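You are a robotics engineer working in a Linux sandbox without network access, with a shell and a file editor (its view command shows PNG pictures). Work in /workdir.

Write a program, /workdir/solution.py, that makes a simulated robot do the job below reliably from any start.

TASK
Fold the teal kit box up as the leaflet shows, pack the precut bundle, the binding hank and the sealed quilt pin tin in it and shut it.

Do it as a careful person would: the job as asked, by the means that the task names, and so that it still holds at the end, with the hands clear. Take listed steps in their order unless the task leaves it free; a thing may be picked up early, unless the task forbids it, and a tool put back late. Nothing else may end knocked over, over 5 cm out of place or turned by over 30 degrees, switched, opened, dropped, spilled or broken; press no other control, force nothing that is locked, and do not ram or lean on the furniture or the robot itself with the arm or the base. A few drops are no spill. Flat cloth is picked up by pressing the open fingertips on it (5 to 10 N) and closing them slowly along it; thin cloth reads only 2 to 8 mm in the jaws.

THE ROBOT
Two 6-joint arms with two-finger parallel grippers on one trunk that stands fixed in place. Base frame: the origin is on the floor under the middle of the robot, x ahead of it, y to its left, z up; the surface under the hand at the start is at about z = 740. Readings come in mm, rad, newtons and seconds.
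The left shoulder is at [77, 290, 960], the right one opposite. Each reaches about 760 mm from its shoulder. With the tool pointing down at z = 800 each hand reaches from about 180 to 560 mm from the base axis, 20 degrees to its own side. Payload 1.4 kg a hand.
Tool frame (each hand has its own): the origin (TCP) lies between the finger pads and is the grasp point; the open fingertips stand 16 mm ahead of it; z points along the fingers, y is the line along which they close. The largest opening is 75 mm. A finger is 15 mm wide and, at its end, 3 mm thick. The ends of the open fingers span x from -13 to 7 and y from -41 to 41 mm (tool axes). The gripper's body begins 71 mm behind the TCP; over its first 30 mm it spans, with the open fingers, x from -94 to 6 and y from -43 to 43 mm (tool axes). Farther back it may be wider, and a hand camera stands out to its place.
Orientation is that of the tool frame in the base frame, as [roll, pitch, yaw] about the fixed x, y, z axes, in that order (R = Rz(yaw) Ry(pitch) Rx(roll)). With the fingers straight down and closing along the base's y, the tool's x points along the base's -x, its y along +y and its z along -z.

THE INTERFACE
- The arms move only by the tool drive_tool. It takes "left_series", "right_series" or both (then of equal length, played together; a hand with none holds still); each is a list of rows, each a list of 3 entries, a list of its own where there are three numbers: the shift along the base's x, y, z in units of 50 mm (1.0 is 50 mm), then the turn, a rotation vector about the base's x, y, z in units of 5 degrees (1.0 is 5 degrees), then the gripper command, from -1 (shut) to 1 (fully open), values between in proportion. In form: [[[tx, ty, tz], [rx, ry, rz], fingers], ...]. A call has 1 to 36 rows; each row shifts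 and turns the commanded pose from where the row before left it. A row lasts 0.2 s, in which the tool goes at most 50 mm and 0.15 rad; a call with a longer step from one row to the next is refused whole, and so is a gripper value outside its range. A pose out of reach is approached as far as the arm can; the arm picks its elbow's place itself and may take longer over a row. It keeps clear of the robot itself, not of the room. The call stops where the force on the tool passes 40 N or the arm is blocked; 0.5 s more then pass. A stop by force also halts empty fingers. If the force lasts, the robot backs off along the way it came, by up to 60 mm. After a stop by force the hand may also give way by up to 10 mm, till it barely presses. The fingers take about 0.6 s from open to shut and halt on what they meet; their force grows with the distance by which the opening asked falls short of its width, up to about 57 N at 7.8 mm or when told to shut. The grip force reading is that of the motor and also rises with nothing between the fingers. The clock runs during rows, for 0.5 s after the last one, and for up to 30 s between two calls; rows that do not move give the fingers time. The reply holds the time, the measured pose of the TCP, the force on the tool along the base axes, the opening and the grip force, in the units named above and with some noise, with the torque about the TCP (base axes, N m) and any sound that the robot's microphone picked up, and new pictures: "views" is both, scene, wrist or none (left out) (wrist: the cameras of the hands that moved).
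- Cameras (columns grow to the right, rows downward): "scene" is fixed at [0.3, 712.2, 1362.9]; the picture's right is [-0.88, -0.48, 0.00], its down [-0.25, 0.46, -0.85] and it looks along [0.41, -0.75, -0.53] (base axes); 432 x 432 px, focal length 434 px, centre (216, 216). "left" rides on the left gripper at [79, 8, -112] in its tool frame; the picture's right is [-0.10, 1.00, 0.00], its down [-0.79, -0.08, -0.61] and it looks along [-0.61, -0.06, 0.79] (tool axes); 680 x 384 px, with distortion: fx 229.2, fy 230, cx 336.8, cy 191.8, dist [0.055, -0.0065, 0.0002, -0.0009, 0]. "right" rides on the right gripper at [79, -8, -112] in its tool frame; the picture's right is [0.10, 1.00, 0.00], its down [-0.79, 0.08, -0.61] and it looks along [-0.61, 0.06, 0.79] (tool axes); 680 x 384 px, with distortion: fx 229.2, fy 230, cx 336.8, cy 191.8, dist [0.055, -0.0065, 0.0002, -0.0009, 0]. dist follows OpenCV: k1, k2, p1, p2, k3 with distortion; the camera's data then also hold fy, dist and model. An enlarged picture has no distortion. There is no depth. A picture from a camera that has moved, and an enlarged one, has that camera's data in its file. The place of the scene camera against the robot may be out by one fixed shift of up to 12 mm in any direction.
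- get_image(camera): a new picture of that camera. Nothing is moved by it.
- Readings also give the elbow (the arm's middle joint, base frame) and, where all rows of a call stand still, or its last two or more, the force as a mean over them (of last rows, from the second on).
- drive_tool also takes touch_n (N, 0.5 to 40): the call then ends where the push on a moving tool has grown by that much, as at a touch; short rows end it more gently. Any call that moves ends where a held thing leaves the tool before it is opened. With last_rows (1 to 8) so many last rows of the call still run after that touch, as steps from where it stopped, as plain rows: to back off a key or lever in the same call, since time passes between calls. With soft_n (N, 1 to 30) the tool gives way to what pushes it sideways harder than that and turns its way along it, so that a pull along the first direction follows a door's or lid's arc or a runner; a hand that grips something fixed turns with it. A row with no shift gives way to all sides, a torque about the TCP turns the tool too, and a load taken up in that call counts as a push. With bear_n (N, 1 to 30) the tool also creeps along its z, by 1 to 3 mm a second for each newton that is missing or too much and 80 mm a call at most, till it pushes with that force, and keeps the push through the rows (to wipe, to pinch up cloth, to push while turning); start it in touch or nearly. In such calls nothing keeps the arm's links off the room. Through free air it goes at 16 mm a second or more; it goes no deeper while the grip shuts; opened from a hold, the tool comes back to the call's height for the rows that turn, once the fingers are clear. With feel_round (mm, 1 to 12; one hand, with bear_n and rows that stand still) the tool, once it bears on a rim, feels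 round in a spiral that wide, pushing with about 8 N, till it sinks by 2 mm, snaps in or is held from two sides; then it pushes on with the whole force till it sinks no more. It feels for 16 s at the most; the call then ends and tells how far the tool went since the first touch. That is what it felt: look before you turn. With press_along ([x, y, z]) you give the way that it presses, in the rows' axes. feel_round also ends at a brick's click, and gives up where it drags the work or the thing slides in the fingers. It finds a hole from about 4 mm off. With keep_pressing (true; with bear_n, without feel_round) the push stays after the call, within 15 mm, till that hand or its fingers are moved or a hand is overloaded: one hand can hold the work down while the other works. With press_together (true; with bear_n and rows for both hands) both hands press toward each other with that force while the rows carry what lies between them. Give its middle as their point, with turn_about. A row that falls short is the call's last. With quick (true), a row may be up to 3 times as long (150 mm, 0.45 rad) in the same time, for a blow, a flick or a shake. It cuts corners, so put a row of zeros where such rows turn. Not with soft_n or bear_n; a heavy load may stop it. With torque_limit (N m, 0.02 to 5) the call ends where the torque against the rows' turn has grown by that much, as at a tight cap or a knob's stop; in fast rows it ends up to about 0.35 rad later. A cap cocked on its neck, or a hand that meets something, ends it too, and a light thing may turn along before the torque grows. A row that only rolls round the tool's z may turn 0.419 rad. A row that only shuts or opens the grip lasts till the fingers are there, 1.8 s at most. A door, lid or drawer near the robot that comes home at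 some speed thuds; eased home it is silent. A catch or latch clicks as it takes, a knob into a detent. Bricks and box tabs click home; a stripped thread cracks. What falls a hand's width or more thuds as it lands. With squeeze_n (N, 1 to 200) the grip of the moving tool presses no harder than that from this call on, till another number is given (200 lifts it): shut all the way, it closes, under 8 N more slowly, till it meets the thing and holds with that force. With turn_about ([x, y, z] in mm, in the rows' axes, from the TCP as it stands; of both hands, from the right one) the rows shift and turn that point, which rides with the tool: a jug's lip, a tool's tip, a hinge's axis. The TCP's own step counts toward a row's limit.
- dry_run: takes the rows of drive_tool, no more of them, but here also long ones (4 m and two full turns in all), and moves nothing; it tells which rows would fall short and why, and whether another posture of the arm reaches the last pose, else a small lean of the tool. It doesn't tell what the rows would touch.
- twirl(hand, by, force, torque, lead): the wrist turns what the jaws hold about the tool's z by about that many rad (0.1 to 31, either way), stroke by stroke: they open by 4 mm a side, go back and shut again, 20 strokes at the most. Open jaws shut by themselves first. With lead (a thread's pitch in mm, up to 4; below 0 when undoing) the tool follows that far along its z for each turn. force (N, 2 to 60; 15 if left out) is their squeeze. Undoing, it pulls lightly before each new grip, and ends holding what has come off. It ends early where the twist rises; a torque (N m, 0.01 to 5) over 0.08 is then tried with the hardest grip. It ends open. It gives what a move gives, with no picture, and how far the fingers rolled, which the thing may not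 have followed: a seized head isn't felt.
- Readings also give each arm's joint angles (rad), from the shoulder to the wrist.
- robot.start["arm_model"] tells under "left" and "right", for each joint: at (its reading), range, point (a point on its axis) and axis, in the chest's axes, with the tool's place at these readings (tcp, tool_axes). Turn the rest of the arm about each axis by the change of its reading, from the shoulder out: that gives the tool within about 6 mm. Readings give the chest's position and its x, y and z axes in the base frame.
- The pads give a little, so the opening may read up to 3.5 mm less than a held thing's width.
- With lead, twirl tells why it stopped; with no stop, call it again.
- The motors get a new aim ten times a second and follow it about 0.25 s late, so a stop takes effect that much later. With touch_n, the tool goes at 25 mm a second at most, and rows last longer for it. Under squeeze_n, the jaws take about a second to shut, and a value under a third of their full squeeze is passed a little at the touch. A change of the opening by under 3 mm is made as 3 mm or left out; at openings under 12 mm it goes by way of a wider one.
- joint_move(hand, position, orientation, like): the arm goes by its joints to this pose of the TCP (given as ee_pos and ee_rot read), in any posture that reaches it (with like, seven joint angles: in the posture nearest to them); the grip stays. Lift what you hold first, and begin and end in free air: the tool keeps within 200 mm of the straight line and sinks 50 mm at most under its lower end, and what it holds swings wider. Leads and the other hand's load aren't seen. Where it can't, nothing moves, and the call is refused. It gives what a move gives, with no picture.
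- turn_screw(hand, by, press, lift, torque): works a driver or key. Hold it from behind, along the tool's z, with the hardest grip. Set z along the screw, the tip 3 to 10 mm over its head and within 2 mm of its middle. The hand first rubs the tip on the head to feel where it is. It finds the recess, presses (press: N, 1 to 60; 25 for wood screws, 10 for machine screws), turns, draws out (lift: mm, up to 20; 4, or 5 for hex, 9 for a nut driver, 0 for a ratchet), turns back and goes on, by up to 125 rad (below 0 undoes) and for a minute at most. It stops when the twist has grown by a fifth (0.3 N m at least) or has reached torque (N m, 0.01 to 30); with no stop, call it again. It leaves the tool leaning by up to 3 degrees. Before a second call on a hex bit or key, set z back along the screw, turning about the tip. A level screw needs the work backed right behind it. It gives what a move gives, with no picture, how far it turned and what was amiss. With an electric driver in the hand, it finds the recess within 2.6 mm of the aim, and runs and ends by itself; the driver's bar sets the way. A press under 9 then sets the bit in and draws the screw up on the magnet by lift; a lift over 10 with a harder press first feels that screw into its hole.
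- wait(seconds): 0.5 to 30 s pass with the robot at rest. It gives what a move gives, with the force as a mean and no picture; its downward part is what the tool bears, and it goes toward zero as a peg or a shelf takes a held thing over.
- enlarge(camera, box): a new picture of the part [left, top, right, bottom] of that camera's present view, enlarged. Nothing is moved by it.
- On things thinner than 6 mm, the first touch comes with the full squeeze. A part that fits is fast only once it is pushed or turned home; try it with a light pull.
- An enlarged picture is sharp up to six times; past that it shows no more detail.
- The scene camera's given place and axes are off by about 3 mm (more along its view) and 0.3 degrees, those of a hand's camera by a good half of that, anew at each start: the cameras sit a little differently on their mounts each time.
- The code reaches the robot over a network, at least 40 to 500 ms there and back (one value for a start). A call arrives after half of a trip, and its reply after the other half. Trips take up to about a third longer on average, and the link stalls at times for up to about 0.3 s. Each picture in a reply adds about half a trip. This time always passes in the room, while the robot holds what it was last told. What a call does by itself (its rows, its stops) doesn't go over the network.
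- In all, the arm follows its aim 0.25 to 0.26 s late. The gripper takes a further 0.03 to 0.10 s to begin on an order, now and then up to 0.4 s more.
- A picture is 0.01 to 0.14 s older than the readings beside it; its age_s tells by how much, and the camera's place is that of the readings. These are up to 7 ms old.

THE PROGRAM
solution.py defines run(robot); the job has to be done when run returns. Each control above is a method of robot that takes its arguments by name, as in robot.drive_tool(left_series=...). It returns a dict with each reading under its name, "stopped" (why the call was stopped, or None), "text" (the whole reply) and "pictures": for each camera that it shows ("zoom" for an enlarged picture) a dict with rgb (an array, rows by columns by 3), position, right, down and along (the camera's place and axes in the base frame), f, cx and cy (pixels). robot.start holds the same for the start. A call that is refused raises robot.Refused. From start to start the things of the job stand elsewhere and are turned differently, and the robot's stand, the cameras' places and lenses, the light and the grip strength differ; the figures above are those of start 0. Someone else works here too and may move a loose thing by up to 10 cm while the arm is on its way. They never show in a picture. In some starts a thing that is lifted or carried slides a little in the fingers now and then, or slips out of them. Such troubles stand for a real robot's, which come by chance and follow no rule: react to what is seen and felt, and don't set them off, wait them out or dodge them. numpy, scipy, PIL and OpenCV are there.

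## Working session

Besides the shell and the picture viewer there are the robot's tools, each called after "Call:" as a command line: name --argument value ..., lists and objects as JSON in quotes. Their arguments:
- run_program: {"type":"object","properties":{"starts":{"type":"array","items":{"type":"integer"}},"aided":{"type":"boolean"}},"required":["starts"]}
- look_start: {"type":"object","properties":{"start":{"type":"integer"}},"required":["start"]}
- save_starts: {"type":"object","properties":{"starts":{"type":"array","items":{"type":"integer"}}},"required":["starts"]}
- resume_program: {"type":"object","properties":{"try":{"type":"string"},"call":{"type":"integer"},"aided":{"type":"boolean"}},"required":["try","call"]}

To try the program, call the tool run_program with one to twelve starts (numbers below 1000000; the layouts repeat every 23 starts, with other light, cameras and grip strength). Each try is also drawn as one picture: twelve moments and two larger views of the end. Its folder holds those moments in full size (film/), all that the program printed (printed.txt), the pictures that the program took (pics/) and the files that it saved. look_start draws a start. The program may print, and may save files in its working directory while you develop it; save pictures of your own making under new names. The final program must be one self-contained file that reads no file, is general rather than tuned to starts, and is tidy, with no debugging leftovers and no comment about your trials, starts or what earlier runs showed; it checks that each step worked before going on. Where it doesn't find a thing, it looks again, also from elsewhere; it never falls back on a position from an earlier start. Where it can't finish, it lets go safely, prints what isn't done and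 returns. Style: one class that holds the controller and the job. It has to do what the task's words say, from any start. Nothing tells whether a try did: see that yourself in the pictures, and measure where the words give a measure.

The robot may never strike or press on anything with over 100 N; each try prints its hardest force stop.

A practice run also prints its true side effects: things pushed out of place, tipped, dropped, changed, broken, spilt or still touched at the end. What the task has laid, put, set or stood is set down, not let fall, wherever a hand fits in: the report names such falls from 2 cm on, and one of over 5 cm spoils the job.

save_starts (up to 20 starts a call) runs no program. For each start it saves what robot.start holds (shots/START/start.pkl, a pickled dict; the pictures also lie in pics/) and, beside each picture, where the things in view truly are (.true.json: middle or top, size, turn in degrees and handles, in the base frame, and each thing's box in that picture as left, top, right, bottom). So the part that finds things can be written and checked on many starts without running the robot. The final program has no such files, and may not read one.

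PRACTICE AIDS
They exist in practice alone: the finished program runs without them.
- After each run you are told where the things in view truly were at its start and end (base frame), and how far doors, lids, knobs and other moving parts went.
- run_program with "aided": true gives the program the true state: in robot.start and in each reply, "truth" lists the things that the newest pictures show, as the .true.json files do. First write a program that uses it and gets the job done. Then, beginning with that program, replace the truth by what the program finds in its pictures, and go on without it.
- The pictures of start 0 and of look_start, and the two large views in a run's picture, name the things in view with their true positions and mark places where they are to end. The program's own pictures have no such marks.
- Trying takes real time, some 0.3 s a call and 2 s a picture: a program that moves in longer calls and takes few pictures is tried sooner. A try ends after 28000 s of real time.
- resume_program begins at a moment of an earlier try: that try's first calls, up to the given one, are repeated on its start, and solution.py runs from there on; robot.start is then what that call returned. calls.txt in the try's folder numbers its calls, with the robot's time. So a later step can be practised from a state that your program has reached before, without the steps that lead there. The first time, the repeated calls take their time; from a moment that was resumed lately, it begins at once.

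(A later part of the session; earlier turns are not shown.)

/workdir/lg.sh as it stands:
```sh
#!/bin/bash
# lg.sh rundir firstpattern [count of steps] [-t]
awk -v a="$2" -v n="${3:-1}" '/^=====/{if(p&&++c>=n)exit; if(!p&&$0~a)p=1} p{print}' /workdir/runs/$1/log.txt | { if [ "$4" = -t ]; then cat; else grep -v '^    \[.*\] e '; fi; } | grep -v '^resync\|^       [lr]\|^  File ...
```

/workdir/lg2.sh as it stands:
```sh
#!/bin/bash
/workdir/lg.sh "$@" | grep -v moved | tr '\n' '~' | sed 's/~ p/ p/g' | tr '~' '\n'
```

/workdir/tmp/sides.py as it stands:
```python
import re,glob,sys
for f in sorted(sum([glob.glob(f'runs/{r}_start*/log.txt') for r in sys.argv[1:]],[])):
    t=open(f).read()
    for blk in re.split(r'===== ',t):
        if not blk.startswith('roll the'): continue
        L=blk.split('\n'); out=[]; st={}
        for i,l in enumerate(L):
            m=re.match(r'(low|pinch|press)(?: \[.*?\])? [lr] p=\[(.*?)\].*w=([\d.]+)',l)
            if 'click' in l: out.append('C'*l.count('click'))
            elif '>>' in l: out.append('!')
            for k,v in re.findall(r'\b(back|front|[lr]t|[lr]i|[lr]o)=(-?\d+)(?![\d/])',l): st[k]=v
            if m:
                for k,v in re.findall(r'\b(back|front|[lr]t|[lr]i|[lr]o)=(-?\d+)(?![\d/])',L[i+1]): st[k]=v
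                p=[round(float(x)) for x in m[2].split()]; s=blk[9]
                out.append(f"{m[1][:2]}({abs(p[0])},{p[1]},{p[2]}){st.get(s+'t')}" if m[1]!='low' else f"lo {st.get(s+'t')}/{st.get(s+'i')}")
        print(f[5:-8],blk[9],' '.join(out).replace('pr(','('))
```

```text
truly, parts that move: teal kit box right inner wall turns from 90 (shut) to 0 (open) degrees: 0 at the start, 0 to 109.1 on the way, 98.5 at the end; teal kit box right back ear turns from 90 (shut) to 0 (open) degrees: 0 at the start, -40.8 to 172 on the way, 89.5 at the end; teal kit box right wall top turns from 90 (shut) to 0 (open) degrees: 0 at the start, 0 to 97.7 on the way, 80.7 at the end; teal kit box right lid wing turns from 90 (shut) to 0 (open) degrees: 0 at the start, -11.3 to 172 on the way, 93.5 at the end; teal kit box right outer wall turns from 90 (shut) to 0 (open) degrees: -0 at the start, -0.2 to 90.5 on the way, 89.6 at the end; teal kit box tuck flap turns from 90 (shut) to 0 (open) degrees: -0 at the start, -9.2 to 120.3 on the way, 88 at the end; teal kit box lid turns from 90 (shut) to 0 (open) degrees: -0 at the start, -49.9 to 91.5 on the way, 91.5 at the end; teal kit box right front ear turns from 90 (shut) to 0 (open) degrees: -0 at the start, -35.8 to 161.8 on the way, 89.5 at the end
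The box is folded, packed and shut.
sl@713

start 7: the program ran to its end; ended at 1439 s after 771 calls; force stops 1, the hardest at 40 N; side effects: none; picture: runs/088_start7/film.png
truly, at the start (base frame, mm): teal kit box middle [374.0, -50.0, 741.0], turned -73.0 degrees; precut bundle middle [403.0, -444.0, 749.0], turned 0.0 degrees; teal kit box inside top [378.0, -49.0, 743.0], turned -73.0 degrees; binding hank middle [399.0, 366.0, 748.0], turned -159.0 degrees; sealed quilt pin tin middle [470.0, -321.0, 748.0], turned 67.0 degrees; teal kit box right front ear middle [326.0, -191.0, 741.0], turned to -0.0 degrees (shut 90.0, open 0.0); teal kit box right inner wall middle [429.0, -234.0, 741.0], turned to 0.0 degrees (shut 90.0, open 0.0); teal kit box right wall top middle [420.0, -203.0, 741.0], turned to 0.0 degrees (shut 90.0, open 0.0); teal kit box right outer wall middle [411.0, -172.0, 741.0], turned to -0.0 degrees (shut 90.0, open 0.0); teal kit box left front ear middle [257.0, 41.0, 741.0], turned to -0.0 degrees (shut 90.0, open 0.0); teal kit box left outer wall middle [338.0, 72.0, 741.0], turned to -0.0 degrees (shut 90.0, open 0.0); teal kit box left wall top middle [328.0, 103.0, 741.0], turned to 0.0 degrees (shut 90.0, open 0.0); teal kit box left inner wall middle [319.0, 134.0, 741.0], turned to 0.0 degrees (shut 90.0, open 0.0); teal kit box front wall middle [290.0, -75.0, 741.0], turned to 0.0 degrees (shut 90.0, open 0.0); teal kit box right back ear middle [492.0, -141.0, 741.0], turned to 0.0 degrees (shut 90.0, open 0.0); teal kit box left back ear middle [423.0, 91.0, 741.0], turned to 0.0 degrees (shut 90.0, open 0.0)
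truly, at the end (base frame, mm): teal kit box left wall top middle [405.0, 110.0, 800.0], turned to 88.8 degrees (shut 90.0, open 0.0); teal kit box left outer wall middle [405.0, 113.0, 771.0], turned to 89.5 degrees (shut 90.0, open 0.0); teal kit box left inner wall middle [406.0, 106.0, 771.0], turned to 90.4 degrees (shut 90.0, open 0.0); teal kit box left lid wing middle [406.0, 101.0, 776.0], turned to 92.4 degrees (shut 90.0, open 0.0); teal kit box right wall top middle [419.0, -80.0, 800.0], turned to 88.4 degrees (shut 90.0, open 0.0); teal kit box right outer wall middle [419.0, -83.0, 771.0], turned to 89.5 degrees (shut 90.0, open 0.0); teal kit box right inner wall middle [418.0, -76.0, 771.0], turned to 90.9 degrees (shut 90.0, open 0.0); teal kit box right lid wing middle [418.0, -70.0, 776.0], turned to 93.5 degrees (shut 90.0, open 0.0); teal kit box lid middle [413.0, 15.0, 797.0], turned to 91.5 degrees (shut 90.0, open 0.0); teal kit box front wall middle [353.0, 11.0, 770.0], turned to 89.3 degrees (shut 90.0, open 0.0); teal kit box tuck flap middle [356.0, 11.0, 769.0], turned to 88.0 degrees (shut 90.0, open 0.0); teal kit box back wall middle [470.0, 19.0, 771.0], turned to 90.8 degrees (shut 90.0, open 0.0); folded t-shirt middle [380.0, -645.0, 771.0], turned -89.0 degrees
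truly, parts that move: teal kit box right front ear turns from 90 (shut) to 0 (open) degrees: -0 at the start, -36.1 to 162.9 on the way, 89.5 at the end; teal kit box right inner wall turns from 90 (shut) to 0 (open) degrees: 0 at the start, 0 to 110.2 on the way, 90.9 at the end; teal kit box right wall top turns from 90 (shut) to 0 (open) degrees: 0 at the start, 0 to 98 on the way, 88.4 at the end; teal kit box right outer wall turns from 90 (shut) to 0 (open) degrees: -0 at the start, -0 to 90.5 on the way, 89.5 at the end; teal kit box left front ear turns from 90 (shut) to 0 (open) degrees: -0 at the start, -36.1 to 160.7 on the way, 89.5 at the end; teal kit box left outer wall turns from 90 (shut) to 0 (open) degrees: -0 at the start, -1.6 to 90.5 on the way, 89.5 at the end; teal kit box left wall top turns from 90 (shut) to 0 (open) degrees: 0 at the start, 0 to 99.5 on the way, 88.8 at the end; teal kit box left inner wall turns from 90 (shut) to 0 (open) degrees: 0 at the start, 0 to 109.1 on the way, 90.4 at the end
While trying to pack the pin tin: a move was cut short (stopped in row 6 (right hand): the held thing left the
The box is folded, packed and shut.
sl@698

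start 8: the program ran to its end; ended at 1488 s after 796 calls; force stops 0; side effects: none; picture: runs/088_start8/film.png
truly, at the start (base frame, mm): teal kit box middle [428.0, -149.0, 741.0], turned -54.0 degrees; precut bundle middle [400.0, -429.0, 749.0], turned 41.0 degrees; teal kit box inside top [432.0, -146.0, 743.0], turned -54.0 degrees; binding hank middle [415.0, 269.0, 748.0], turned -146.0 degrees; sealed quilt pin tin middle [599.0, -393.0, 748.0], turned -46.0 degrees; teal kit box right front ear middle [429.0, -297.0, 741.0], turned to -0.0 degrees (shut 90.0, open 0.0); teal kit box left inner wall middle [317.0, 7.0, 741.0], turned to 0.0 degrees (shut 90.0, open 0.0); teal kit box left wall top middle [335.0, -19.0, 741.0], turned to 0.0 degrees (shut 90.0, open 0.0); teal kit box left outer wall middle [354.0, -45.0, 741.0], turned to -0.0 degrees (shut 90.0, open 0.0); teal kit box left front ear middle [287.0, -101.0, 741.0], turned to -0.0 degrees (shut 90.0, open 0.0); teal kit box front wall middle [357.0, -200.0, 741.0], turned to 0.0 degrees (shut 90.0, open 0.0); teal kit box left back ear middle [428.0, 0.0, 741.0], turned to 0.0 degrees (shut 90.0, open 0.0); teal kit box right wall top middle [522.0, -278.0, 741.0], turned to 0.0 degrees (shut 90.0, open 0.0); teal kit box right outer wall middle [503.0, -252.0, 741.0], turned to -0.0 degrees (shut 90.0, open 0.0); teal kit box right inner wall middle [540.0, -304.0, 741.0], turned to 0.0 degrees (shut 90.0, open 0.0); folded t-shirt middle [430.0, -645.0, 771.0], turned -89.0 degrees
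truly, at the end (base frame, mm): teal kit box left wall top middle [396.0, 124.0, 800.0], turned to 79.6 degrees (shut 90.0, open 0.0); teal kit box left outer wall middle [396.0, 127.0, 771.0], turned to 89.6 degrees (shut 90.0, open 0.0); teal kit box left inner wall middle [397.0, 120.0, 772.0], turned to 99.6 degrees (shut 90.0, open 0.0); teal kit box left lid wing middle [398.0, 114.0, 776.0], turned to 94.1 degrees (shut 90.0, open 0.0); teal kit box right wall top middle [414.0, -66.0, 800.0], turned to 88.0 degrees (shut 90.0, open 0.0); teal kit box right outer wall middle [414.0, -69.0, 771.0], turned to 89.5 degrees (shut 90.0, open 0.0); teal kit box right inner wall middle [414.0, -62.0, 771.0], turned to 91.3 degrees (shut 90.0, open 0.0); teal kit box lid middle [406.0, 29.0, 797.0], turned to 91.5 degrees (shut 90.0, open 0.0); teal kit box front wall middle [346.0, 24.0, 770.0], turned to 89.3 degrees (shut 90.0, open 0.0); teal kit box tuck flap middle [349.0, 24.0, 769.0], turned to 88.0 degrees (shut 90.0, open 0.0); teal kit box back wall middle [464.0, 35.0, 771.0], turned to 90.8 degrees (shut 90.0, open 0.0); folded t-shirt middle [430.0, -645.0, 771.0], turned -89.0 degrees; folded t-shirt middle [433.0, -641.0, 750.0], turned -91.0 degrees
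truly, parts that move: teal kit box right front ear turns from 90 (shut) to 0 (open) degrees: -0 at the start, -41.7 to 161 on the way, 89.5 at the end; teal kit box left inner wall turns from 90 (shut) to 0 (open) degrees: 0 at the start, 0 to 108.8 on the way, 99.6 at the end; teal kit box left wall top turns from 90 (shut) to 0 (open) degrees: 0 at the start, -0.1 to 99.5 on the way, 79.6 at the end; teal kit box left outer wall turns from 90 (shut) to 0 (open) degrees: -0 at the start, -1.5 to 90.5 on the way, 89.6 at the end; teal kit box left front ear turns from 90 (shut) to 0 (open) degrees: -0 at the start, -43 to 160.8 on the way, 89.5 at the end; teal kit box front wall turns from 90 (shut) to 0 (open) degrees: 0 at the start, -2.3 to 151 on the way, 89.3 at the end; teal kit box left back ear turns from 90 (shut) to 0 (open) degrees: 0 at the start, -78.9 to 172 on the way, 89.5 at the end; teal kit box right wall top turns from 90 (shut) to 0 (open) degrees: 0 at the start, -0.2 to 99.2 on the way, 88 at the end
While trying to pack the binding hank: the binding hank is no longer where it was.
While trying to pack the pin tin: a move was cut short (stopped in row 4 (right hand): the held thing left the
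The box is folded, packed and shut.
sl@727

start 21: the program ran to its end; ended at 1459 s after 774 calls; force stops 0; side effects: none; picture: runs/088_start21/film.png
truly, at the start (base frame, mm): teal kit box middle [434.0, -104.0, 741.0], turned -74.0 degrees; precut bundle middle [433.0, -404.0, 749.0], turned -16.0 degrees; teal kit box inside top [438.0, -103.0, 743.0], turned -74.0 degrees; binding hank middle [558.0, 278.0, 748.0], turned 111.0 degrees; sealed quilt pin tin middle [650.0, -379.0, 748.0], turned 25.0 degrees; teal kit box left front ear middle [317.0, -12.0, 741.0], turned to -0.0 degrees (shut 90.0, open 0.0); teal kit box left wall top middle [390.0, 50.0, 741.0], turned to 0.0 degrees (shut 90.0, open 0.0); teal kit box left inner wall middle [381.0, 80.0, 741.0], turned to 0.0 degrees (shut 90.0, open 0.0); teal kit box left outer wall middle [399.0, 18.0, 741.0], turned to -0.0 degrees (shut 90.0, open 0.0); teal kit box front wall middle [350.0, -128.0, 741.0], turned to 0.0 degrees (shut 90.0, open 0.0); teal kit box right front ear middle [384.0, -244.0, 741.0], turned to -0.0 degrees (shut 90.0, open 0.0); teal kit box left back ear middle [484.0, 36.0, 741.0], turned to 0.0 degrees (shut 90.0, open 0.0); teal kit box right outer wall middle [470.0, -227.0, 741.0], turned to -0.0 degrees (shut 90.0, open 0.0); teal kit box right wall top middle [479.0, -258.0, 741.0], turned to 0.0 degrees (shut 90.0, open 0.0); teal kit box right inner wall middle [487.0, -288.0, 741.0], turned to 0.0 degrees (shut 90.0, open 0.0); teal kit box back wall middle [519.0, -80.0, 741.0], turned to -0.0 degrees (shut 90.0, open 0.0)
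truly, at the end (base frame, mm): teal kit box left wall top middle [413.0, 114.0, 800.0], turned to 87.7 degrees (shut 90.0, open 0.0); teal kit box left outer wall middle [413.0, 117.0, 771.0], turned to 89.5 degrees (shut 90.0, open 0.0); teal kit box left inner wall middle [413.0, 110.0, 771.0], turned to 91.6 degrees (shut 90.0, open 0.0); teal kit box left lid wing middle [414.0, 103.0, 776.0], turned to 95.8 degrees (shut 90.0, open 0.0); teal kit box right wall top middle [429.0, -76.0, 800.0], turned to 87.1 degrees (shut 90.0, open 0.0); teal kit box right outer wall middle [429.0, -79.0, 771.0], turned to 89.5 degrees (shut 90.0, open 0.0); teal kit box right inner wall middle [429.0, -72.0, 771.0], turned to 92.2 degrees (shut 90.0, open 0.0); teal kit box lid middle [422.0, 19.0, 797.0], turned to 91.5 degrees (shut 90.0, open 0.0); teal kit box front wall middle [362.0, 14.0, 770.0], turned to 89.3 degrees (shut 90.0, open 0.0); teal kit box tuck flap middle [365.0, 14.0, 769.0], turned to 88.0 degrees (shut 90.0, open 0.0); teal kit box back wall middle [479.0, 24.0, 771.0], turned to 90.8 degrees (shut 90.0, open 0.0); folded t-shirt middle [430.0, -645.0, 771.0], turned -89.0 degrees; folded t-shirt middle [433.0, -641.0, 750.0], turned -91.0 degrees
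truly, parts that move: teal kit box left front ear turns from 90 (shut) to 0 (open) degrees: -0 at the start, -43.1 to 161.1 on the way, 89.5 at the end; teal kit box left wall top turns from 90 (shut) to 0 (open) degrees: 0 at the start, 0 to 99.3 on the way, 87.7 at the end; teal kit box left inner wall turns from 90 (shut) to 0 (open) degrees: 0 at the start, 0 to 109.2 on the way, 91.6 at the end; teal kit box left outer wall turns from 90 (shut) to 0 (open) degrees: -0 at the start, -1.3 to 90.5 on the way, 89.5 at the end; teal kit box front wall turns from 90 (shut) to 0 (open) degrees: 0 at the start, -1.8 to 151.3 on the way, 89.3 at the end; teal kit box right front ear turns from 90 (shut) to 0 (open) degrees: -0 at the start, -43.1 to 162.3 on the way, 89.5 at the end; teal kit box left back ear turns from 90 (shut) to 0 (open) degrees: 0 at the start, -77.5 to 171.7 on the way, 89.5 at the end; teal kit box right outer wall turns from 90 (shut) to 0 (open) degrees: -0 at the start, -0 to 90.5 on the way, 89.5 at the end
The box is folded, packed and shut.
sl@702

start 11: the program ran to its end; ended at 1492 s after 770 calls; force stops 0; side effects: none; picture: runs/088_start11/film.png
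truly, at the start (base frame, mm): teal kit box middle [453.0, 14.0, 741.0], turned -39.0 degrees; precut bundle middle [403.0, -265.0, 749.0], turned -13.0 degrees; teal kit box inside top [456.0, 17.0, 743.0], turned -39.0 degrees; binding hank middle [419.0, 354.0, 748.0], turned -94.0 degrees; sealed quilt pin tin middle [544.0, -280.0, 748.0], turned -140.0 degrees; teal kit box left wall top middle [329.0, 114.0, 741.0], turned to 0.0 degrees (shut 90.0, open 0.0); teal kit box left inner wall middle [304.0, 134.0, 741.0], turned to 0.0 degrees (shut 90.0, open 0.0); teal kit box left outer wall middle [354.0, 94.0, 741.0], turned to -0.0 degrees (shut 90.0, open 0.0); teal kit box left front ear middle [305.0, 22.0, 741.0], turned to -0.0 degrees (shut 90.0, open 0.0); teal kit box left back ear middle [414.0, 157.0, 741.0], turned to 0.0 degrees (shut 90.0, open 0.0); folded t-shirt middle [430.0, -545.0, 771.0], turned -89.0 degrees; teal kit box front wall middle [398.0, -55.0, 741.0], turned to 0.0 degrees (shut 90.0, open 0.0); folded t-shirt middle [433.0, -541.0, 750.0], turned -91.0 degrees; teal kit box back wall middle [509.0, 82.0, 741.0], turned to -0.0 degrees (shut 90.0, open 0.0); teal kit box left lid wing middle [480.0, 218.0, 741.0], turned to 0.0 degrees (shut 90.0, open 0.0); teal kit box lid middle [563.0, 149.0, 741.0], turned to -0.0 degrees (shut 90.0, open 0.0)
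truly, at the end (base frame, mm): teal kit box left wall top middle [400.0, 111.0, 800.0], turned to 88.0 degrees (shut 90.0, open 0.0); teal kit box left outer wall middle [400.0, 114.0, 771.0], turned to 89.5 degrees (shut 90.0, open 0.0); teal kit box left inner wall middle [400.0, 107.0, 771.0], turned to 91.3 degrees (shut 90.0, open 0.0); teal kit box left lid wing middle [401.0, 101.0, 776.0], turned to 94.4 degrees (shut 90.0, open 0.0); teal kit box right wall top middle [417.0, -79.0, 800.0], turned to 80.8 degrees (shut 90.0, open 0.0); teal kit box right outer wall middle [417.0, -82.0, 771.0], turned to 89.6 degrees (shut 90.0, open 0.0); teal kit box right inner wall middle [417.0, -75.0, 772.0], turned to 98.4 degrees (shut 90.0, open 0.0); folded t-shirt middle [430.0, -545.0, 771.0], turned -89.0 degrees; folded t-shirt middle [433.0, -541.0, 750.0], turned -91.0 degrees; teal kit box lid middle [409.0, 16.0, 797.0], turned to 91.5 degrees (shut 90.0, open 0.0); teal kit box front wall middle [349.0, 10.0, 770.0], turned to 89.3 degrees (shut 90.0, open 0.0); teal kit box tuck flap middle [353.0, 11.0, 769.0], turned to 88.0 degrees (shut 90.0, open 0.0); teal kit box back wall middle [467.0, 21.0, 771.0], turned to 90.8 degrees (shut 90.0, open 0.0)
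truly, parts that move: teal kit box left wall top turns from 90 (shut) to 0 (open) degrees: 0 at the start, 0 to 99.3 on the way, 88 at the end; teal kit box left inner wall turns from 90 (shut) to 0 (open) degrees: 0 at the start, 0 to 109 on the way, 91.3 at the end; teal kit box left outer wall turns from 90 (shut) to 0 (open) degrees: -0 at the start, -1.1 to 90.5 on the way, 89.5 at the end; teal kit box left front ear turns from 90 (shut) to 0 (open) degrees: -0 at the start, -30.7 to 161.6 on the way, 89.5 at the end; teal kit box left back ear turns from 90 (shut) to 0 (open) degrees: 0 at the start, -78.5 to 171.8 on the way, 89.5 at the end; teal kit box front wall turns from 90 (shut) to 0 (open) degrees: 0 at the start, -2.8 to 147.9 on the way, 89.3 at the end; teal kit box back wall turns from 90 (shut) to 0 (open) degrees: -0 at the start, -0.7 to 161.2 on the way, 90.8 at the end; teal kit box left lid wing turns from 90 (shut) to 0 (open) degrees: 0 at the start, -4.2 to 172 on the way, 94.4 at the end
The box is folded, packed and shut.
sl@697

start 15: the program ran to its end; ended at 1392 s after 717 calls; force stops 0; side effects: none; picture: runs/088_start15/film.png
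truly, at the start (base frame, mm): teal kit box middle [357.0, -57.0, 741.0], turned -82.0 degrees; precut bundle middle [336.0, -371.0, 749.0], turned 165.0 degrees; teal kit box inside top [361.0, -57.0, 743.0], turned -82.0 degrees; binding hank middle [320.0, 260.0, 748.0], turned -139.0 degrees; sealed quilt pin tin middle [425.0, -336.0, 748.0], turned -11.0 degrees; teal kit box left front ear middle [255.0, 51.0, 741.0], turned to -0.0 degrees (shut 90.0, open 0.0); teal kit box right inner wall middle [384.0, -247.0, 741.0], turned to 0.0 degrees (shut 90.0, open 0.0); teal kit box right wall top middle [379.0, -215.0, 741.0], turned to 0.0 degrees (shut 90.0, open 0.0); teal kit box left outer wall middle [340.0, 69.0, 741.0], turned to -0.0 degrees (shut 90.0, open 0.0); teal kit box left wall top middle [335.0, 101.0, 741.0], turned to 0.0 degrees (shut 90.0, open 0.0); teal kit box right outer wall middle [375.0, -183.0, 741.0], turned to -0.0 degrees (shut 90.0, open 0.0); teal kit box front wall middle [270.0, -69.0, 741.0], turned to 0.0 degrees (shut 90.0, open 0.0); teal kit box left inner wall middle [331.0, 133.0, 741.0], turned to 0.0 degrees (shut 90.0, open 0.0); teal kit box right front ear middle [288.0, -189.0, 741.0], turned to -0.0 degrees (shut 90.0, open 0.0); teal kit box right back ear middle [460.0, -165.0, 741.0], turned to 0.0 degrees (shut 90.0, open 0.0); teal kit box left back ear middle [427.0, 75.0, 741.0], turned to 0.0 degrees (shut 90.0, open 0.0)
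truly, at the end (base frame, mm): teal kit box left wall top middle [413.0, 105.0, 800.0], turned to 88.9 degrees (shut 90.0, open 0.0); teal kit box left outer wall middle [412.0, 109.0, 771.0], turned to 89.5 degrees (shut 90.0, open 0.0); teal kit box left lid wing middle [414.0, 95.0, 776.0], turned to 95.4 degrees (shut 90.0, open 0.0); teal kit box right wall top middle [426.0, -85.0, 800.0], turned to 80.1 degrees (shut 90.0, open 0.0); teal kit box right outer wall middle [426.0, -88.0, 771.0], turned to 89.6 degrees (shut 90.0, open 0.0); teal kit box right inner wall middle [426.0, -81.0, 772.0], turned to 99.1 degrees (shut 90.0, open 0.0); teal kit box lid middle [420.0, 10.0, 797.0], turned to 91.5 degrees (shut 90.0, open 0.0); teal kit box front wall middle [360.0, 6.0, 770.0], turned to 89.3 degrees (shut 90.0, open 0.0); teal kit box tuck flap middle [363.0, 6.0, 769.0], turned to 88.0 degrees (shut 90.0, open 0.0); teal kit box back wall middle [478.0, 15.0, 771.0], turned to 90.8 degrees (shut 90.0, open 0.0); folded t-shirt middle [380.0, -645.0, 771.0], turned -89.0 degrees; folded t-shirt middle [383.0, -641.0, 750.0], turned -91.0 degrees
truly, parts that move: teal kit box left front ear turns from 90 (shut) to 0 (open) degrees: -0 at the start, -41.6 to 160.2 on the way, 89.5 at the end; teal kit box right inner wall turns from 90 (shut) to 0 (open) degrees: 0 at the start, 0 to 110.2 on the way, 99.1 at the end; teal kit box right wall top turns from 90 (shut) to 0 (open) degrees: 0 at the start, 0 to 80.4 on the way, 80.1 at the end; teal kit box left outer wall turns from 90 (shut) to 0 (open) degrees: -0 at the start, -7.5 to 90.5 on the way, 89.5 at the end; teal kit box left wall top turns from 90 (shut) to 0 (open) degrees: 0 at the start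, 0 to 99.5 on the way, 88.9 at the end; teal kit box right outer wall turns from 90 (shut) to 0 (open) degrees: -0 at the start, -0.3 to 90.6 on the way, 89.6 at the end; teal kit box front wall turns from 90 (shut) to 0 (open) degrees: 0 at the start, -3.7 to 150.7 on the way, 89.3 at the end; teal kit box left inner wall turns from 90 (shut) to 0 (open) degrees: 0 at the start, 0 to 109.1 on the way, 90.4 at the end
The box is folded, packed and shut.
sl@648

start 18: the program ran to its end; ended at 1432 s after 841 calls; force stops 0; side effects: none; picture: runs/088_start18/film.png
truly, at the start (base frame, mm): teal kit box middle [405.0, -23.0, 741.0], turned -66.0 degrees; precut bundle middle [337.0, -279.0, 749.0], turned -69.0 degrees; teal kit box inside top [409.0, -22.0, 743.0], turned -66.0 degrees; binding hank middle [467.0, 264.0, 748.0], turned -67.0 degrees; sealed quilt pin tin middle [489.0, -305.0, 748.0], turned -166.0 degrees; teal kit box left wall top middle [339.0, 122.0, 741.0], turned to 0.0 degrees (shut 90.0, open 0.0); teal kit box left outer wall middle [353.0, 93.0, 741.0], turned to -0.0 degrees (shut 90.0, open 0.0); teal kit box left inner wall middle [326.0, 151.0, 741.0], turned to 0.0 degrees (shut 90.0, open 0.0); teal kit box right front ear middle [377.0, -169.0, 741.0], turned to -0.0 degrees (shut 90.0, open 0.0); teal kit box left front ear middle [276.0, 51.0, 741.0], turned to -0.0 degrees (shut 90.0, open 0.0); teal kit box left back ear middle [434.0, 123.0, 741.0], turned to 0.0 degrees (shut 90.0, open 0.0); teal kit box right wall top middle [472.0, -169.0, 741.0], turned to 0.0 degrees (shut 90.0, open 0.0); teal kit box right outer wall middle [458.0, -139.0, 741.0], turned to -0.0 degrees (shut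 90.0, open 0.0); teal kit box right inner wall middle [485.0, -198.0, 741.0], turned to 0.0 degrees (shut 90.0, open 0.0); teal kit box front wall middle [326.0, -60.0, 741.0], turned to 0.0 degrees (shut 90.0, open 0.0); teal kit box back wall middle [486.0, 13.0, 741.0], turned to -0.0 degrees (shut 90.0, open 0.0)
truly, at the end (base frame, mm): teal kit box left wall top middle [405.0, 118.0, 800.0], turned to 80.7 degrees (shut 90.0, open 0.0); teal kit box left outer wall middle [405.0, 121.0, 771.0], turned to 89.6 degrees (shut 90.0, open 0.0); teal kit box left inner wall middle [405.0, 114.0, 772.0], turned to 98.5 degrees (shut 90.0, open 0.0); teal kit box left lid wing middle [406.0, 108.0, 776.0], turned to 93.6 degrees (shut 90.0, open 0.0); teal kit box right wall top middle [419.0, -72.0, 800.0], turned to 87.0 degrees (shut 90.0, open 0.0); teal kit box right outer wall middle [419.0, -75.0, 771.0], turned to 89.5 degrees (shut 90.0, open 0.0); teal kit box right inner wall middle [418.0, -68.0, 771.0], turned to 92.2 degrees (shut 90.0, open 0.0); teal kit box lid middle [413.0, 23.0, 797.0], turned to 91.5 degrees (shut 90.0, open 0.0); teal kit box front wall middle [353.0, 19.0, 770.0], turned to 89.3 degrees (shut 90.0, open 0.0); teal kit box tuck flap middle [356.0, 19.0, 769.0], turned to 88.0 degrees (shut 90.0, open 0.0); teal kit box back wall middle [470.0, 27.0, 771.0], turned to 90.8 degrees (shut 90.0, open 0.0); folded t-shirt middle [430.0, -645.0, 771.0], turned -89.0 degrees; folded t-shirt middle [433.0, -641.0, 750.0], turned -91.0 degrees
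truly, parts that move: teal kit box left wall top turns from 90 (shut) to 0 (open) degrees: 0 at the start, 0 to 98.5 on the way, 80.7 at the end; teal kit box left outer wall turns from 90 (shut) to 0 (open) degrees: -0 at the start, -1.7 to 90.5 on the way, 89.6 at the end; teal kit box left inner wall turns from 90 (shut) to 0 (open) degrees: 0 at the start, 0 to 109.5 on the way, 98.5 at the end; teal kit box right front ear turns from 90 (shut) to 0 (open) degrees: -0 at the start, -29.8 to 161.8 on the way, 89.5 at the end; teal kit box left front ear turns from 90 (shut) to 0 (open) degrees: -0 at the start, -29.8 to 161.8 on the way, 89.5 at the end; teal kit box left back ear turns from 90 (shut) to 0 (open) degrees: 0 at the start, -77.7 to 172 on the way, 89.5 at the end; teal kit box right wall top turns from 90 (shut) to 0 (open) degrees: 0 at the start, -0.7 to 97.9 on the way, 87 at the end; teal kit box right outer wall turns from 90 (shut) to 0 (open) degrees: -0 at the start, -5.4 to 90.5 on the way, 89.5 at the end
The box is folded, packed and shut.
sl@771

start 19: the program ran to its end; ended at 1293 s after 727 calls; force stops 0; side effects: none; picture: runs/088_start19/film.png
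truly, at the start (base frame, mm): teal kit box middle [463.0, -45.0, 741.0], turned -81.0 degrees; precut bundle middle [567.0, -341.0, 749.0], turned 65.0 degrees; teal kit box inside top [466.0, -44.0, 743.0], turned -81.0 degrees; binding hank middle [555.0, 411.0, 748.0], turned -178.0 degrees; sealed quilt pin tin middle [630.0, -224.0, 748.0], turned -167.0 degrees; teal kit box left front ear middle [357.0, 61.0, 741.0], turned to -0.0 degrees (shut 90.0, open 0.0); teal kit box left wall top middle [437.0, 113.0, 741.0], turned to 0.0 degrees (shut 90.0, open 0.0); teal kit box left inner wall middle [432.0, 144.0, 741.0], turned to 0.0 degrees (shut 90.0, open 0.0); teal kit box left outer wall middle [442.0, 81.0, 741.0], turned to -0.0 degrees (shut 90.0, open 0.0); teal kit box right front ear middle [396.0, -178.0, 741.0], turned to -0.0 degrees (shut 90.0, open 0.0); teal kit box front wall middle [376.0, -59.0, 741.0], turned to 0.0 degrees (shut 90.0, open 0.0); teal kit box left back ear middle [529.0, 88.0, 741.0], turned to 0.0 degrees (shut 90.0, open 0.0); teal kit box right outer wall middle [483.0, -171.0, 741.0], turned to -0.0 degrees (shut 90.0, open 0.0); teal kit box right wall top middle [488.0, -203.0, 741.0], turned to 0.0 degrees (shut 90.0, open 0.0); teal kit box right inner wall middle [493.0, -234.0, 741.0], turned to 0.0 degrees (shut 90.0, open 0.0); teal kit box back wall middle [550.0, -31.0, 741.0], turned to -0.0 degrees (shut 90.0, open 0.0)
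truly, at the end (base frame, mm): teal kit box left wall top middle [390.0, 112.0, 800.0], turned to 80.7 degrees (shut 90.0, open 0.0); teal kit box left outer wall middle [390.0, 115.0, 771.0], turned to 89.6 degrees (shut 90.0, open 0.0); teal kit box left inner wall middle [390.0, 108.0, 772.0], turned to 98.5 degrees (shut 90.0, open 0.0); teal kit box left lid wing middle [391.0, 103.0, 776.0], turned to 92.8 degrees (shut 90.0, open 0.0); teal kit box right wall top middle [404.0, -78.0, 800.0], turned to 81.5 degrees (shut 90.0, open 0.0); teal kit box right outer wall middle [404.0, -81.0, 771.0], turned to 89.6 degrees (shut 90.0, open 0.0); teal kit box right inner wall middle [404.0, -74.0, 772.0], turned to 97.7 degrees (shut 90.0, open 0.0); teal kit box lid middle [398.0, 17.0, 797.0], turned to 91.4 degrees (shut 90.0, open 0.0); folded t-shirt middle [480.0, -545.0, 771.0], turned -89.0 degrees; teal kit box front wall middle [338.0, 13.0, 770.0], turned to 89.3 degrees (shut 90.0, open 0.0); teal kit box tuck flap middle [341.0, 13.0, 769.0], turned to 88.1 degrees (shut 90.0, open 0.0); folded t-shirt middle [483.0, -541.0, 750.0], turned -91.0 degrees; teal kit box back wall middle [456.0, 21.0, 771.0], turned to 90.9 degrees (shut 90.0, open 0.0)
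truly, parts that move: teal kit box left front ear turns from 90 (shut) to 0 (open) degrees: -0 at the start, -41.5 to 165.2 on the way, 89.5 at the end; teal kit box left wall top turns from 90 (shut) to 0 (open) degrees: 0 at the start, -0.6 to 99.4 on the way, 80.7 at the end; teal kit box left inner wall turns from 90 (shut) to 0 (open) degrees: 0 at the start, -0.3 to 109.6 on the way, 98.5 at the end; teal kit box left outer wall turns from 90 (shut) to 0 (open) degrees: -0 at the start, -2 to 90.5 on the way, 89.6 at the end; teal kit box right front ear turns from 90 (shut) to 0 (open) degrees: -0 at the start, -41.5 to 162.1 on the way, 89.5 at the end; teal kit box front wall turns from 90 (shut) to 0 (open) degrees: 0 at the start, -2.2 to 150.5 on the way, 89.3 at the end; teal kit box left back ear turns from 90 (shut) to 0 (open) degrees: 0 at the start, -78.9 to 171.9 on the way, 89.5 at the end; teal kit box right outer wall turns from 90 (shut) to 0 (open) degrees: -0 at the start, -0.2 to 90.6 on the way, 89.6 at the end
The box is folded, packed and shut.
sl@657

start 20: the program ran to its end; ended at 1409 s after 815 calls; force stops 0; side effects: none; picture: runs/088_start20/film.png
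truly, at the start (base frame, mm): teal kit box middle [362.0, 67.0, 741.0], turned -93.0 degrees; precut bundle middle [404.0, -324.0, 749.0], turned -148.0 degrees; teal kit box inside top [366.0, 67.0, 743.0], turned -93.0 degrees; binding hank middle [421.0, 372.0, 748.0], turned -14.0 degrees; sealed quilt pin tin middle [565.0, -218.0, 748.0], turned 159.0 degrees; teal kit box left outer wall middle [369.0, 194.0, 741.0], turned to -0.0 degrees (shut 90.0, open 0.0); teal kit box right inner wall middle [353.0, -124.0, 741.0], turned to 0.0 degrees (shut 90.0, open 0.0); teal kit box left wall top middle [370.0, 227.0, 741.0], turned to 0.0 degrees (shut 90.0, open 0.0); teal kit box right wall top middle [354.0, -93.0, 741.0], turned to 0.0 degrees (shut 90.0, open 0.0); teal kit box left front ear middle [282.0, 192.0, 741.0], turned to -0.0 degrees (shut 90.0, open 0.0); teal kit box left inner wall middle [372.0, 258.0, 741.0], turned to 0.0 degrees (shut 90.0, open 0.0); teal kit box right outer wall middle [356.0, -60.0, 741.0], turned to -0.0 degrees (shut 90.0, open 0.0); teal kit box right front ear middle [270.0, -49.0, 741.0], turned to -0.0 degrees (shut 90.0, open 0.0); teal kit box left back ear middle [455.0, 184.0, 741.0], turned to 0.0 degrees (shut 90.0, open 0.0); teal kit box front wall middle [275.0, 71.0, 741.0], turned to -0.0 degrees (shut 90.0, open 0.0); teal kit box right back ear middle [443.0, -58.0, 741.0], turned to 0.0 degrees (shut 90.0, open 0.0)
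truly, at the end (base frame, mm): teal kit box left wall top middle [403.0, 110.0, 800.0], turned to 80.6 degrees (shut 90.0, open 0.0); teal kit box left outer wall middle [402.0, 113.0, 771.0], turned to 89.6 degrees (shut 90.0, open 0.0); teal kit box left inner wall middle [403.0, 106.0, 772.0], turned to 98.6 degrees (shut 90.0, open 0.0); teal kit box left lid wing middle [404.0, 101.0, 776.0], turned to 92.9 degrees (shut 90.0, open 0.0); teal kit box right wall top middle [428.0, -79.0, 800.0], turned to 88.1 degrees (shut 90.0, open 0.0); teal kit box right outer wall middle [428.0, -82.0, 771.0], turned to 89.5 degrees (shut 90.0, open 0.0); teal kit box right inner wall middle [427.0, -75.0, 771.0], turned to 91.2 degrees (shut 90.0, open 0.0); folded t-shirt middle [430.0, -545.0, 771.0], turned -89.0 degrees; folded t-shirt middle [433.0, -541.0, 750.0], turned -91.0 degrees; teal kit box lid middle [416.0, 16.0, 797.0], turned to 91.5 degrees (shut 90.0, open 0.0); teal kit box front wall middle [356.0, 8.0, 770.0], turned to 89.3 degrees (shut 90.0, open 0.0); teal kit box tuck flap middle [360.0, 8.0, 769.0], turned to 88.0 degrees (shut 90.0, open 0.0); teal kit box back wall middle [473.0, 23.0, 771.0], turned to 90.8 degrees (shut 90.0, open 0.0)
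truly, parts that move: teal kit box left outer wall turns from 90 (shut) to 0 (open) degrees: -0 at the start, -1.5 to 90.4 on the way, 89.6 at the end; teal kit box right inner wall turns from 90 (shut) to 0 (open) degrees: 0 at the start, 0 to 108.7 on the way, 91.2 at the end; teal kit box left wall top turns from 90 (shut) to 0 (open) degrees: 0 at the start, 0 to 99.5 on the way, 80.6 at the end; teal kit box right wall top turns from 90 (shut) to 0 (open) degrees: 0 at the start, 0 to 99.2 on the way, 88.1 at the end; teal kit box left front ear turns from 90 (shut) to 0 (open) degrees: -0 at the start, -21.7 to 162.4 on the way, 89.5 at the end; teal kit box left inner wall turns from 90 (shut) to 0 (open) degrees: 0 at the start, 0 to 109.6 on the way, 98.6 at the end; teal kit box right outer wall turns from 90 (shut) to 0 (open) degrees: -0 at the start, -4.5 to 90.5 on the way, 89.5 at the end; teal kit box right front ear turns from 90 (shut) to 0 (open) degrees: -0 at the start, -21.7 to 162.9 on the way, 89.5 at the end
The box is folded, packed and shut.
sl@744

start 22: the program ran to its end; ended at 1291 s after 734 calls; force stops 0; side effects: none; picture: runs/088_start22/film.png
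truly, at the start (base frame, mm): teal kit box middle [440.0, -160.0, 741.0], turned -67.0 degrees; precut bundle middle [583.0, -505.0, 749.0], turned 73.0 degrees; teal kit box inside top [443.0, -158.0, 743.0], turned -67.0 degrees; binding hank middle [456.0, 231.0, 748.0], turned 158.0 degrees; sealed quilt pin tin middle [321.0, -343.0, 748.0], turned -175.0 degrees; teal kit box left front ear middle [313.0, -82.0, 741.0], turned to -0.0 degrees (shut 90.0, open 0.0); teal kit box left inner wall middle [365.0, 17.0, 741.0], turned to 0.0 degrees (shut 90.0, open 0.0); teal kit box left wall top middle [377.0, -12.0, 741.0], turned to 0.0 degrees (shut 90.0, open 0.0); teal kit box left outer wall middle [390.0, -42.0, 741.0], turned to -0.0 degrees (shut 90.0, open 0.0); teal kit box right front ear middle [407.0, -305.0, 741.0], turned to -0.0 degrees (shut 90.0, open 0.0); teal kit box front wall middle [359.0, -194.0, 741.0], turned to 0.0 degrees (shut 90.0, open 0.0); teal kit box left back ear middle [472.0, -14.0, 741.0], turned to 0.0 degrees (shut 90.0, open 0.0); teal kit box right outer wall middle [489.0, -277.0, 741.0], turned to -0.0 degrees (shut 90.0, open 0.0); teal kit box right wall top middle [502.0, -307.0, 741.0], turned to 0.0 degrees (shut 90.0, open 0.0); teal kit box right inner wall middle [515.0, -336.0, 741.0], turned to 0.0 degrees (shut 90.0, open 0.0); teal kit box back wall middle [521.0, -125.0, 741.0], turned to -0.0 degrees (shut 90.0, open 0.0)
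truly, at the end (base frame, mm): teal kit box middle [414.0, 19.0, 741.0], turned -85.0 degrees; teal kit box left wall top middle [406.0, 114.0, 800.0], turned to 88.1 degrees (shut 90.0, open 0.0); teal kit box left outer wall middle [405.0, 117.0, 771.0], turned to 89.5 degrees (shut 90.0, open 0.0); teal kit box left inner wall middle [406.0, 110.0, 771.0], turned to 91.2 degrees (shut 90.0, open 0.0); teal kit box left lid wing middle [407.0, 104.0, 776.0], turned to 94.3 degrees (shut 90.0, open 0.0); teal kit box right wall top middle [423.0, -76.0, 800.0], turned to 80.5 degrees (shut 90.0, open 0.0); teal kit box right outer wall middle [423.0, -79.0, 771.0], turned to 89.6 degrees (shut 90.0, open 0.0); teal kit box right inner wall middle [422.0, -72.0, 772.0], turned to 98.7 degrees (shut 90.0, open 0.0); teal kit box lid middle [415.0, 19.0, 797.0], turned to 91.5 degrees (shut 90.0, open 0.0); teal kit box front wall middle [355.0, 14.0, 770.0], turned to 89.5 degrees (shut 90.0, open 0.0); teal kit box tuck flap middle [358.0, 14.0, 769.0], turned to 88.0 degrees (shut 90.0, open 0.0); teal kit box back wall middle [473.0, 25.0, 771.0], turned to 90.8 degrees (shut 90.0, open 0.0); folded t-shirt middle [430.0, -695.0, 771.0], turned -89.0 degrees; folded t-shirt middle [433.0, -691.0, 750.0], turned -91.0 degrees
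truly, parts that move: teal kit box left front ear turns from 90 (shut) to 0 (open) degrees: -0 at the start, -36.4 to 162 on the way, 89.5 at the end; teal kit box left inner wall turns from 90 (shut) to 0 (open) degrees: 0 at the start, -0.1 to 108.8 on the way, 91.2 at the end; teal kit box left wall top turns from 90 (shut) to 0 (open) degrees: 0 at the start, -0.2 to 99.5 on the way, 88.1 at the end; teal kit box left outer wall turns from 90 (shut) to 0 (open) degrees: -0 at the start, -1.7 to 90.5 on the way, 89.5 at the end; teal kit box right front ear turns from 90 (shut) to 0 (open) degrees: -0 at the start, -36.4 to 162.9 on the way, 89.5 at the end; teal kit box front wall turns from 90 (shut) to 0 (open) degrees: 0 at the start, -2.8 to 149.4 on the way, 89.5 at the end; teal kit box left back ear turns from 90 (shut) to 0 (open) degrees: 0 at the start, -69.3 to 172 on the way, 89.5 at the end; teal kit box right outer wall turns from 90 (shut) to 0 (open) degrees: -0 at the start, -0.3 to 90.5 on the way, 89.6 at the end
The box is folded, packed and shut.
sl@665
```

```bash
cd /workdir; cp -r src src_088; python3 tmp/sides.py 088; for s in 2 5 7; do grep -n -B3 -A2 'passed its limit' runs/088_start$s/log.txt | cut -c1-170; done
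```

```text
088_start11 r lo 99/59 pi(90,16,22)70 (93,16,20)74 (92,15,19)74 (93,13,14)74 (91,18,14)74 CC (93,28,19)80
088_start11 l lo 99/58 pi(93,19,26)70 (94,18,23)74 (94,17,21)74 (95,14,16)76 CC (95,17,15)80 (93,28,21)80 (92,28,18)89 (91,28,18)89
088_start15 r lo 78/82 pi(88,18,23)70 (90,17,20)70 (90,16,20)70 (90,14,15)70 (89,18,14)72 (92,27,20)74 CC (92,29,19)80
088_start15 l lo 99/57 pi(95,21,26)74 (94,18,22)74 (94,18,20)74 (95,16,15)76 CC (96,16,14)80 (93,27,21)80 (92,26,17)90 (90,26,16)90
088_start18 r lo 98/57 pi(90,19,25)70 (91,19,22)70 (90,17,20)71 CC (92,14,13)81 (92,28,21)81 (90,27,17)88 (90,27,16)88
088_start18 l lo 98/60 pi(88,17,24)69 (90,16,20)72 (89,15,19)72 (90,12,13)72 (89,20,14)76 CC (88,29,22)81
088_start19 r lo 98/60 pi(95,18,22)73 (97,17,22)73 (98,17,21)73 (100,15,16)73 (98,21,16)74 CC (91,29,22)81
088_start19 l lo 99/57 pi(93,17,24)70 (96,17,23)70 (95,16,22)70 (97,14,17)71 (95,18,17)73 CC (94,25,20)81
088_start2 r lo 89/67 pi(91,20,26)70 (91,19,23)70 (91,19,21)70 (93,16,15)70 (93,16,15)72 (91,28,23)70 (89,27,20)70 (88,26,18)70 lo 70/108 pi(91,18,25)74 (92,16,20)74 (92,15,18)74 (93,14,14)74 (93,14,13)76 CC (91,29,22)80
088_start2 l lo 99/58 pi(92,18,24)70 (94,17,20)70 (92,15,19)71 (93,14,15)71 (92,17,14)73 CC (95,28,20)80
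088_start20 r lo 99/56 pi(91,19,25)70 (92,17,20)75 (90,15,18)75 CC (91,13,12)81 (93,28,19)81 (91,27,15)87 (90,27,13)87
088_start20 l lo 99/55 pi(87,17,24)70 (91,18,23)70 (90,17,23)70 (91,15,18)72 (89,21,17)76 CC (91,28,20)81
088_start21 r lo 99/58 pi(88,19,26)70 (90,18,23)73 (88,16,21)73 (90,14,15)74 (89,18,14)80 CC (93,28,20)80 (92,28,17)88 (91,27,16)88
088_start21 l lo 99/58 pi(92,19,25)70 (94,18,22)70 (93,16,20)71 (94,14,15)71 CC (94,16,12)81 (94,26,19)81 (92,26,17)89 (92,25,14)89
088_start22 r lo 98/61 pi(89,16,22)72 (91,14,19)72 (91,13,17)72 (92,11,13)74 (91,16,11)77 ! CC (90,22,16)80
088_start22 l lo 99/56 pi(92,19,26)70 (94,18,22)76 (93,17,20)76 (94,15,15)76 CC (94,17,14)80 (92,27,21)80 (90,27,18)88 (90,27,17)88
088_start5 r lo 99/59 pi(93,18,26)75 (93,17,22)75 (93,16,20)75 (94,14,14)79 CC (94,14,13)79 (92,28,22)81 (89,26,18)90 (88,26,16)90
088_start5 l lo 99/58 pi(89,20,24)70 (93,19,23)75 (91,18,22)75 (94,17,17)80 (91,22,17)80 (92,27,21)80 (91,27,19)89 (92,27,18)89 lo 89/91 pi(89,19,24)89 (92,19,22)89 (91,19,22)89 (93,18,18)89 (91,24,17)89 (93,25,20)88 (93,26,18)89 (93,26,17)89 lo 89/91 pi(89,24,30)89 (90,24,28)89 (91,23,27)89 (93,21,21)89 (92,22,19)89 (92,25,19)89 (93,25,18)89 (91,26,18)89
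088_start6 r lo 98/58 pi(91,18,24)70 (91,16,21)72 (91,15,18)72 (92,13,13)72 (92,13,13)72 CC (90,28,21)81
088_start6 l lo 100/56 pi(92,19,26)70 (93,17,22)76 (92,17,21)76 (94,14,14)76 (93,14,14)78 CC (97,27,19)78 (95,27,15)89 (94,27,14)89
088_start7 r lo 98/59 pi(92,18,23)70 (92,17,20)70 (92,16,19)72 (94,14,13)76 CC (92,18,11)80 (92,28,21)80 (91,28,18)90 (89,27,16)90
088_start7 l lo 99/58 pi(93,16,22)70 (96,16,21)78 (95,15,19)78 CC (97,13,15)80 (92,27,23)80 (91,27,20)89 (91,26,17)89
088_start8 r lo 99/56 pi(88,18,24)70 (89,17,22)70 (88,16,20)71 (90,14,14)71 (89,17,14)78 CC (96,27,19)80 (94,27,17)89 (93,26,16)89
088_start8 l lo 99/57 pi(90,18,24)70 (94,17,22)74 (92,16,21)74 (95,14,16)74 (92,19,16)76 (94,20,16)79 (94,19,14)79 (94,18,10)79 CC
57-look p45 [ 459.6   -5.  -170.3] [-0.4 -4.  -0.3] 
58-  seen 411/428 [1.1 1.2 0.2] []
59-look p47 [ 441.1   -4.8 -142.6] [ 0.1 -3.8 -0.6] 
60:  >> ['stopped in row 4 (right hand): the force on the tool passed its limit at 40 N (the readings are from after the stop); the commanded pose is now the measured one
61-  seen 117/477 496/525 [1.1 1.2 0.2] []
62-look p49 [ 440.6   -3.3 -142.1] [-0.4 -2.3 -0.1] 
153-    [ 28. -39.  47.] e [ 1.5 -1.1 -2.3] F5.0+2.6 [-4. -1.  4.] [-35.  16.   3.]
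154-    [ 28. -30.  42.] e [ 0.7 -1.3 -5. ] F5.5+2.4 [-4.  0.  5.] [-35.  16.   3.]
155-    [ 28. -22.  35.] e [ 2.  -4.6 -1.1] F5.9+0.7 [-4.  1.  7.] [-35.  16.   3.]
156:  >> ['stopped in row 1 (left hand): the force on the tool passed its limit at 40 N (the readings are from after the stop); the commanded pose is now the measured one
157:While trying to fold the front wall up: a move was cut short (stopped in row 1 (left hand): the force on the tool passed its limit at 40 N (the readings are from afte
158-  at play:346 < move:377 < push_along:398 < fold_front_wall:1188
159-resync left [  2.7  13.4 -21.1  19.   -4.6   1.7]
18-look p33 [351.4 -24.2 -59.6] [ 5.4 -1.2 -0.6] 
19-  seen 417/427 [1.1 1.1 0.2] []
20-look p35 [338.6 -26.6 -63. ] [ 6.6  0.4 -0. ] 
21:  >> ['stopped in row 4 (right hand): the force on the tool passed its limit at 40 N (the readings are from after the stop); the commanded pose is now the measured one
22-  seen 433/449 [1.1 1.1 0.2] []
23-look p37 [337.1 -27.3 -63.2] [ 5.1 -0.3 -0.2] 
```

```bash
cd /workdir; head -3 runs/088_start7/calls.txt | cut -c1-200; grep -n -B3 -A1 -i 'limit\|stop' runs/088_start7/calls.txt | cut -c1-170 | head -14;  grep -n -B3 -A1 -i 'limit' runs/088_start2/calls.txt | cut -c1-170 | head; for s in 2 5 6 7 8 21 11 15 18 19 20 22; do echo -n "$s: "; grep -c '=====' runs/088_start$s/log.txt | tr '\n' ' '; grep '=====' runs/088_start$s/log.txt | sed 's/===== //;s/ @.*//' | sort | uniq -c | awk '$1>1' | tr -s ' ' | tr '\n' ';';  grep -c '^look' runs/088_start$s/log.txt | tr '\n' ' '; grep -c '^  seen' runs/088_start$s/log.txt | tr '\n' ' '; ./lg2.sh 088_start$s 'fold the back wall' 1 | grep '^look' | tail -1 | cut -c1-70; done
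```

```text
1 3.0 s drive_tool
2 5.7 s drive_tool
3 5.8 s get_image
2: 21  2 put the binding hank aside;40 47 look p71 [464.2 -40.5 -40.6] [1.2 -2.5 -0.6] back=94/94 lid=-9/-10 lbe
5: 22  2 fold the back wall up; 2 fold the right back ear in; 2 pack the precut bundle;45 50 look p70 [452.1 -48.5 -44.2] [-0.9 1.5 -0.2] back=81/93 lid=2/-10 lbe=
6: 20 38 50 look p70 [463.7 -34.8 -38.9] [-2.3 2.2 0.1] back=93/92 lid=-10/-10 lbe
7: 19  2 pack the pin tin;35 49 look p52 [461.1 -42 -43.9] [5.1 -1 0.1] back=92/92 lid=-9/-9 lbe=-1/-3
8: 21  2 pack the binding hank; 2 pack the pin tin;37 47 look p60 [462.4 -34.6 -42.3] [12.4 -5.6 -0.3] back=93/93 lid=-9/-10 lb
21: 20  2 fold the front wall up;36 48 look p60 [458.4 -41.1 -42.7] [-1.6 -1.1 -0.7] back=92/92 lid=-8/-9 lbe
11: 20  2 fold the right back ear in;34 47 look p58 [460.2 -39.8 -41.9] [5.2 -1.8 0.1] back=94/94 lid=-10/-10 lbe
15: 19 33 38 look p54 [460.2 -43.1 -43.4] [-3.8 1.9 -0.4] back=87/93 lid=0/-9 lbe=-
18: 23  2 fold the back wall up; 2 fold the right back ear in;36 48 look p65 [459.4 -49.8 -43.3] [3.4 1.2 -0.3] back=80/92 lid=1/-9 lfe=-5
19: 19 33 41 look p53 [457.8 -41.4 -40.7] [6.8 0.6 0.3] back=92/93 lid=-8/-10 lbe=-
20: 22  2 fold the back wall up; 2 fold the right back ear in;36 50 look p59 [460.7 -40.5 -41.5] [1.7 -4.5 -0.5] back=72/83 lid=8/-9 lbe=-
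22: 19 35 45 look p57 [457.1 -38.8 -39.4] [6.1 -3.8 -0.4] back=92/91 lid=-9/-8 lbe=
```

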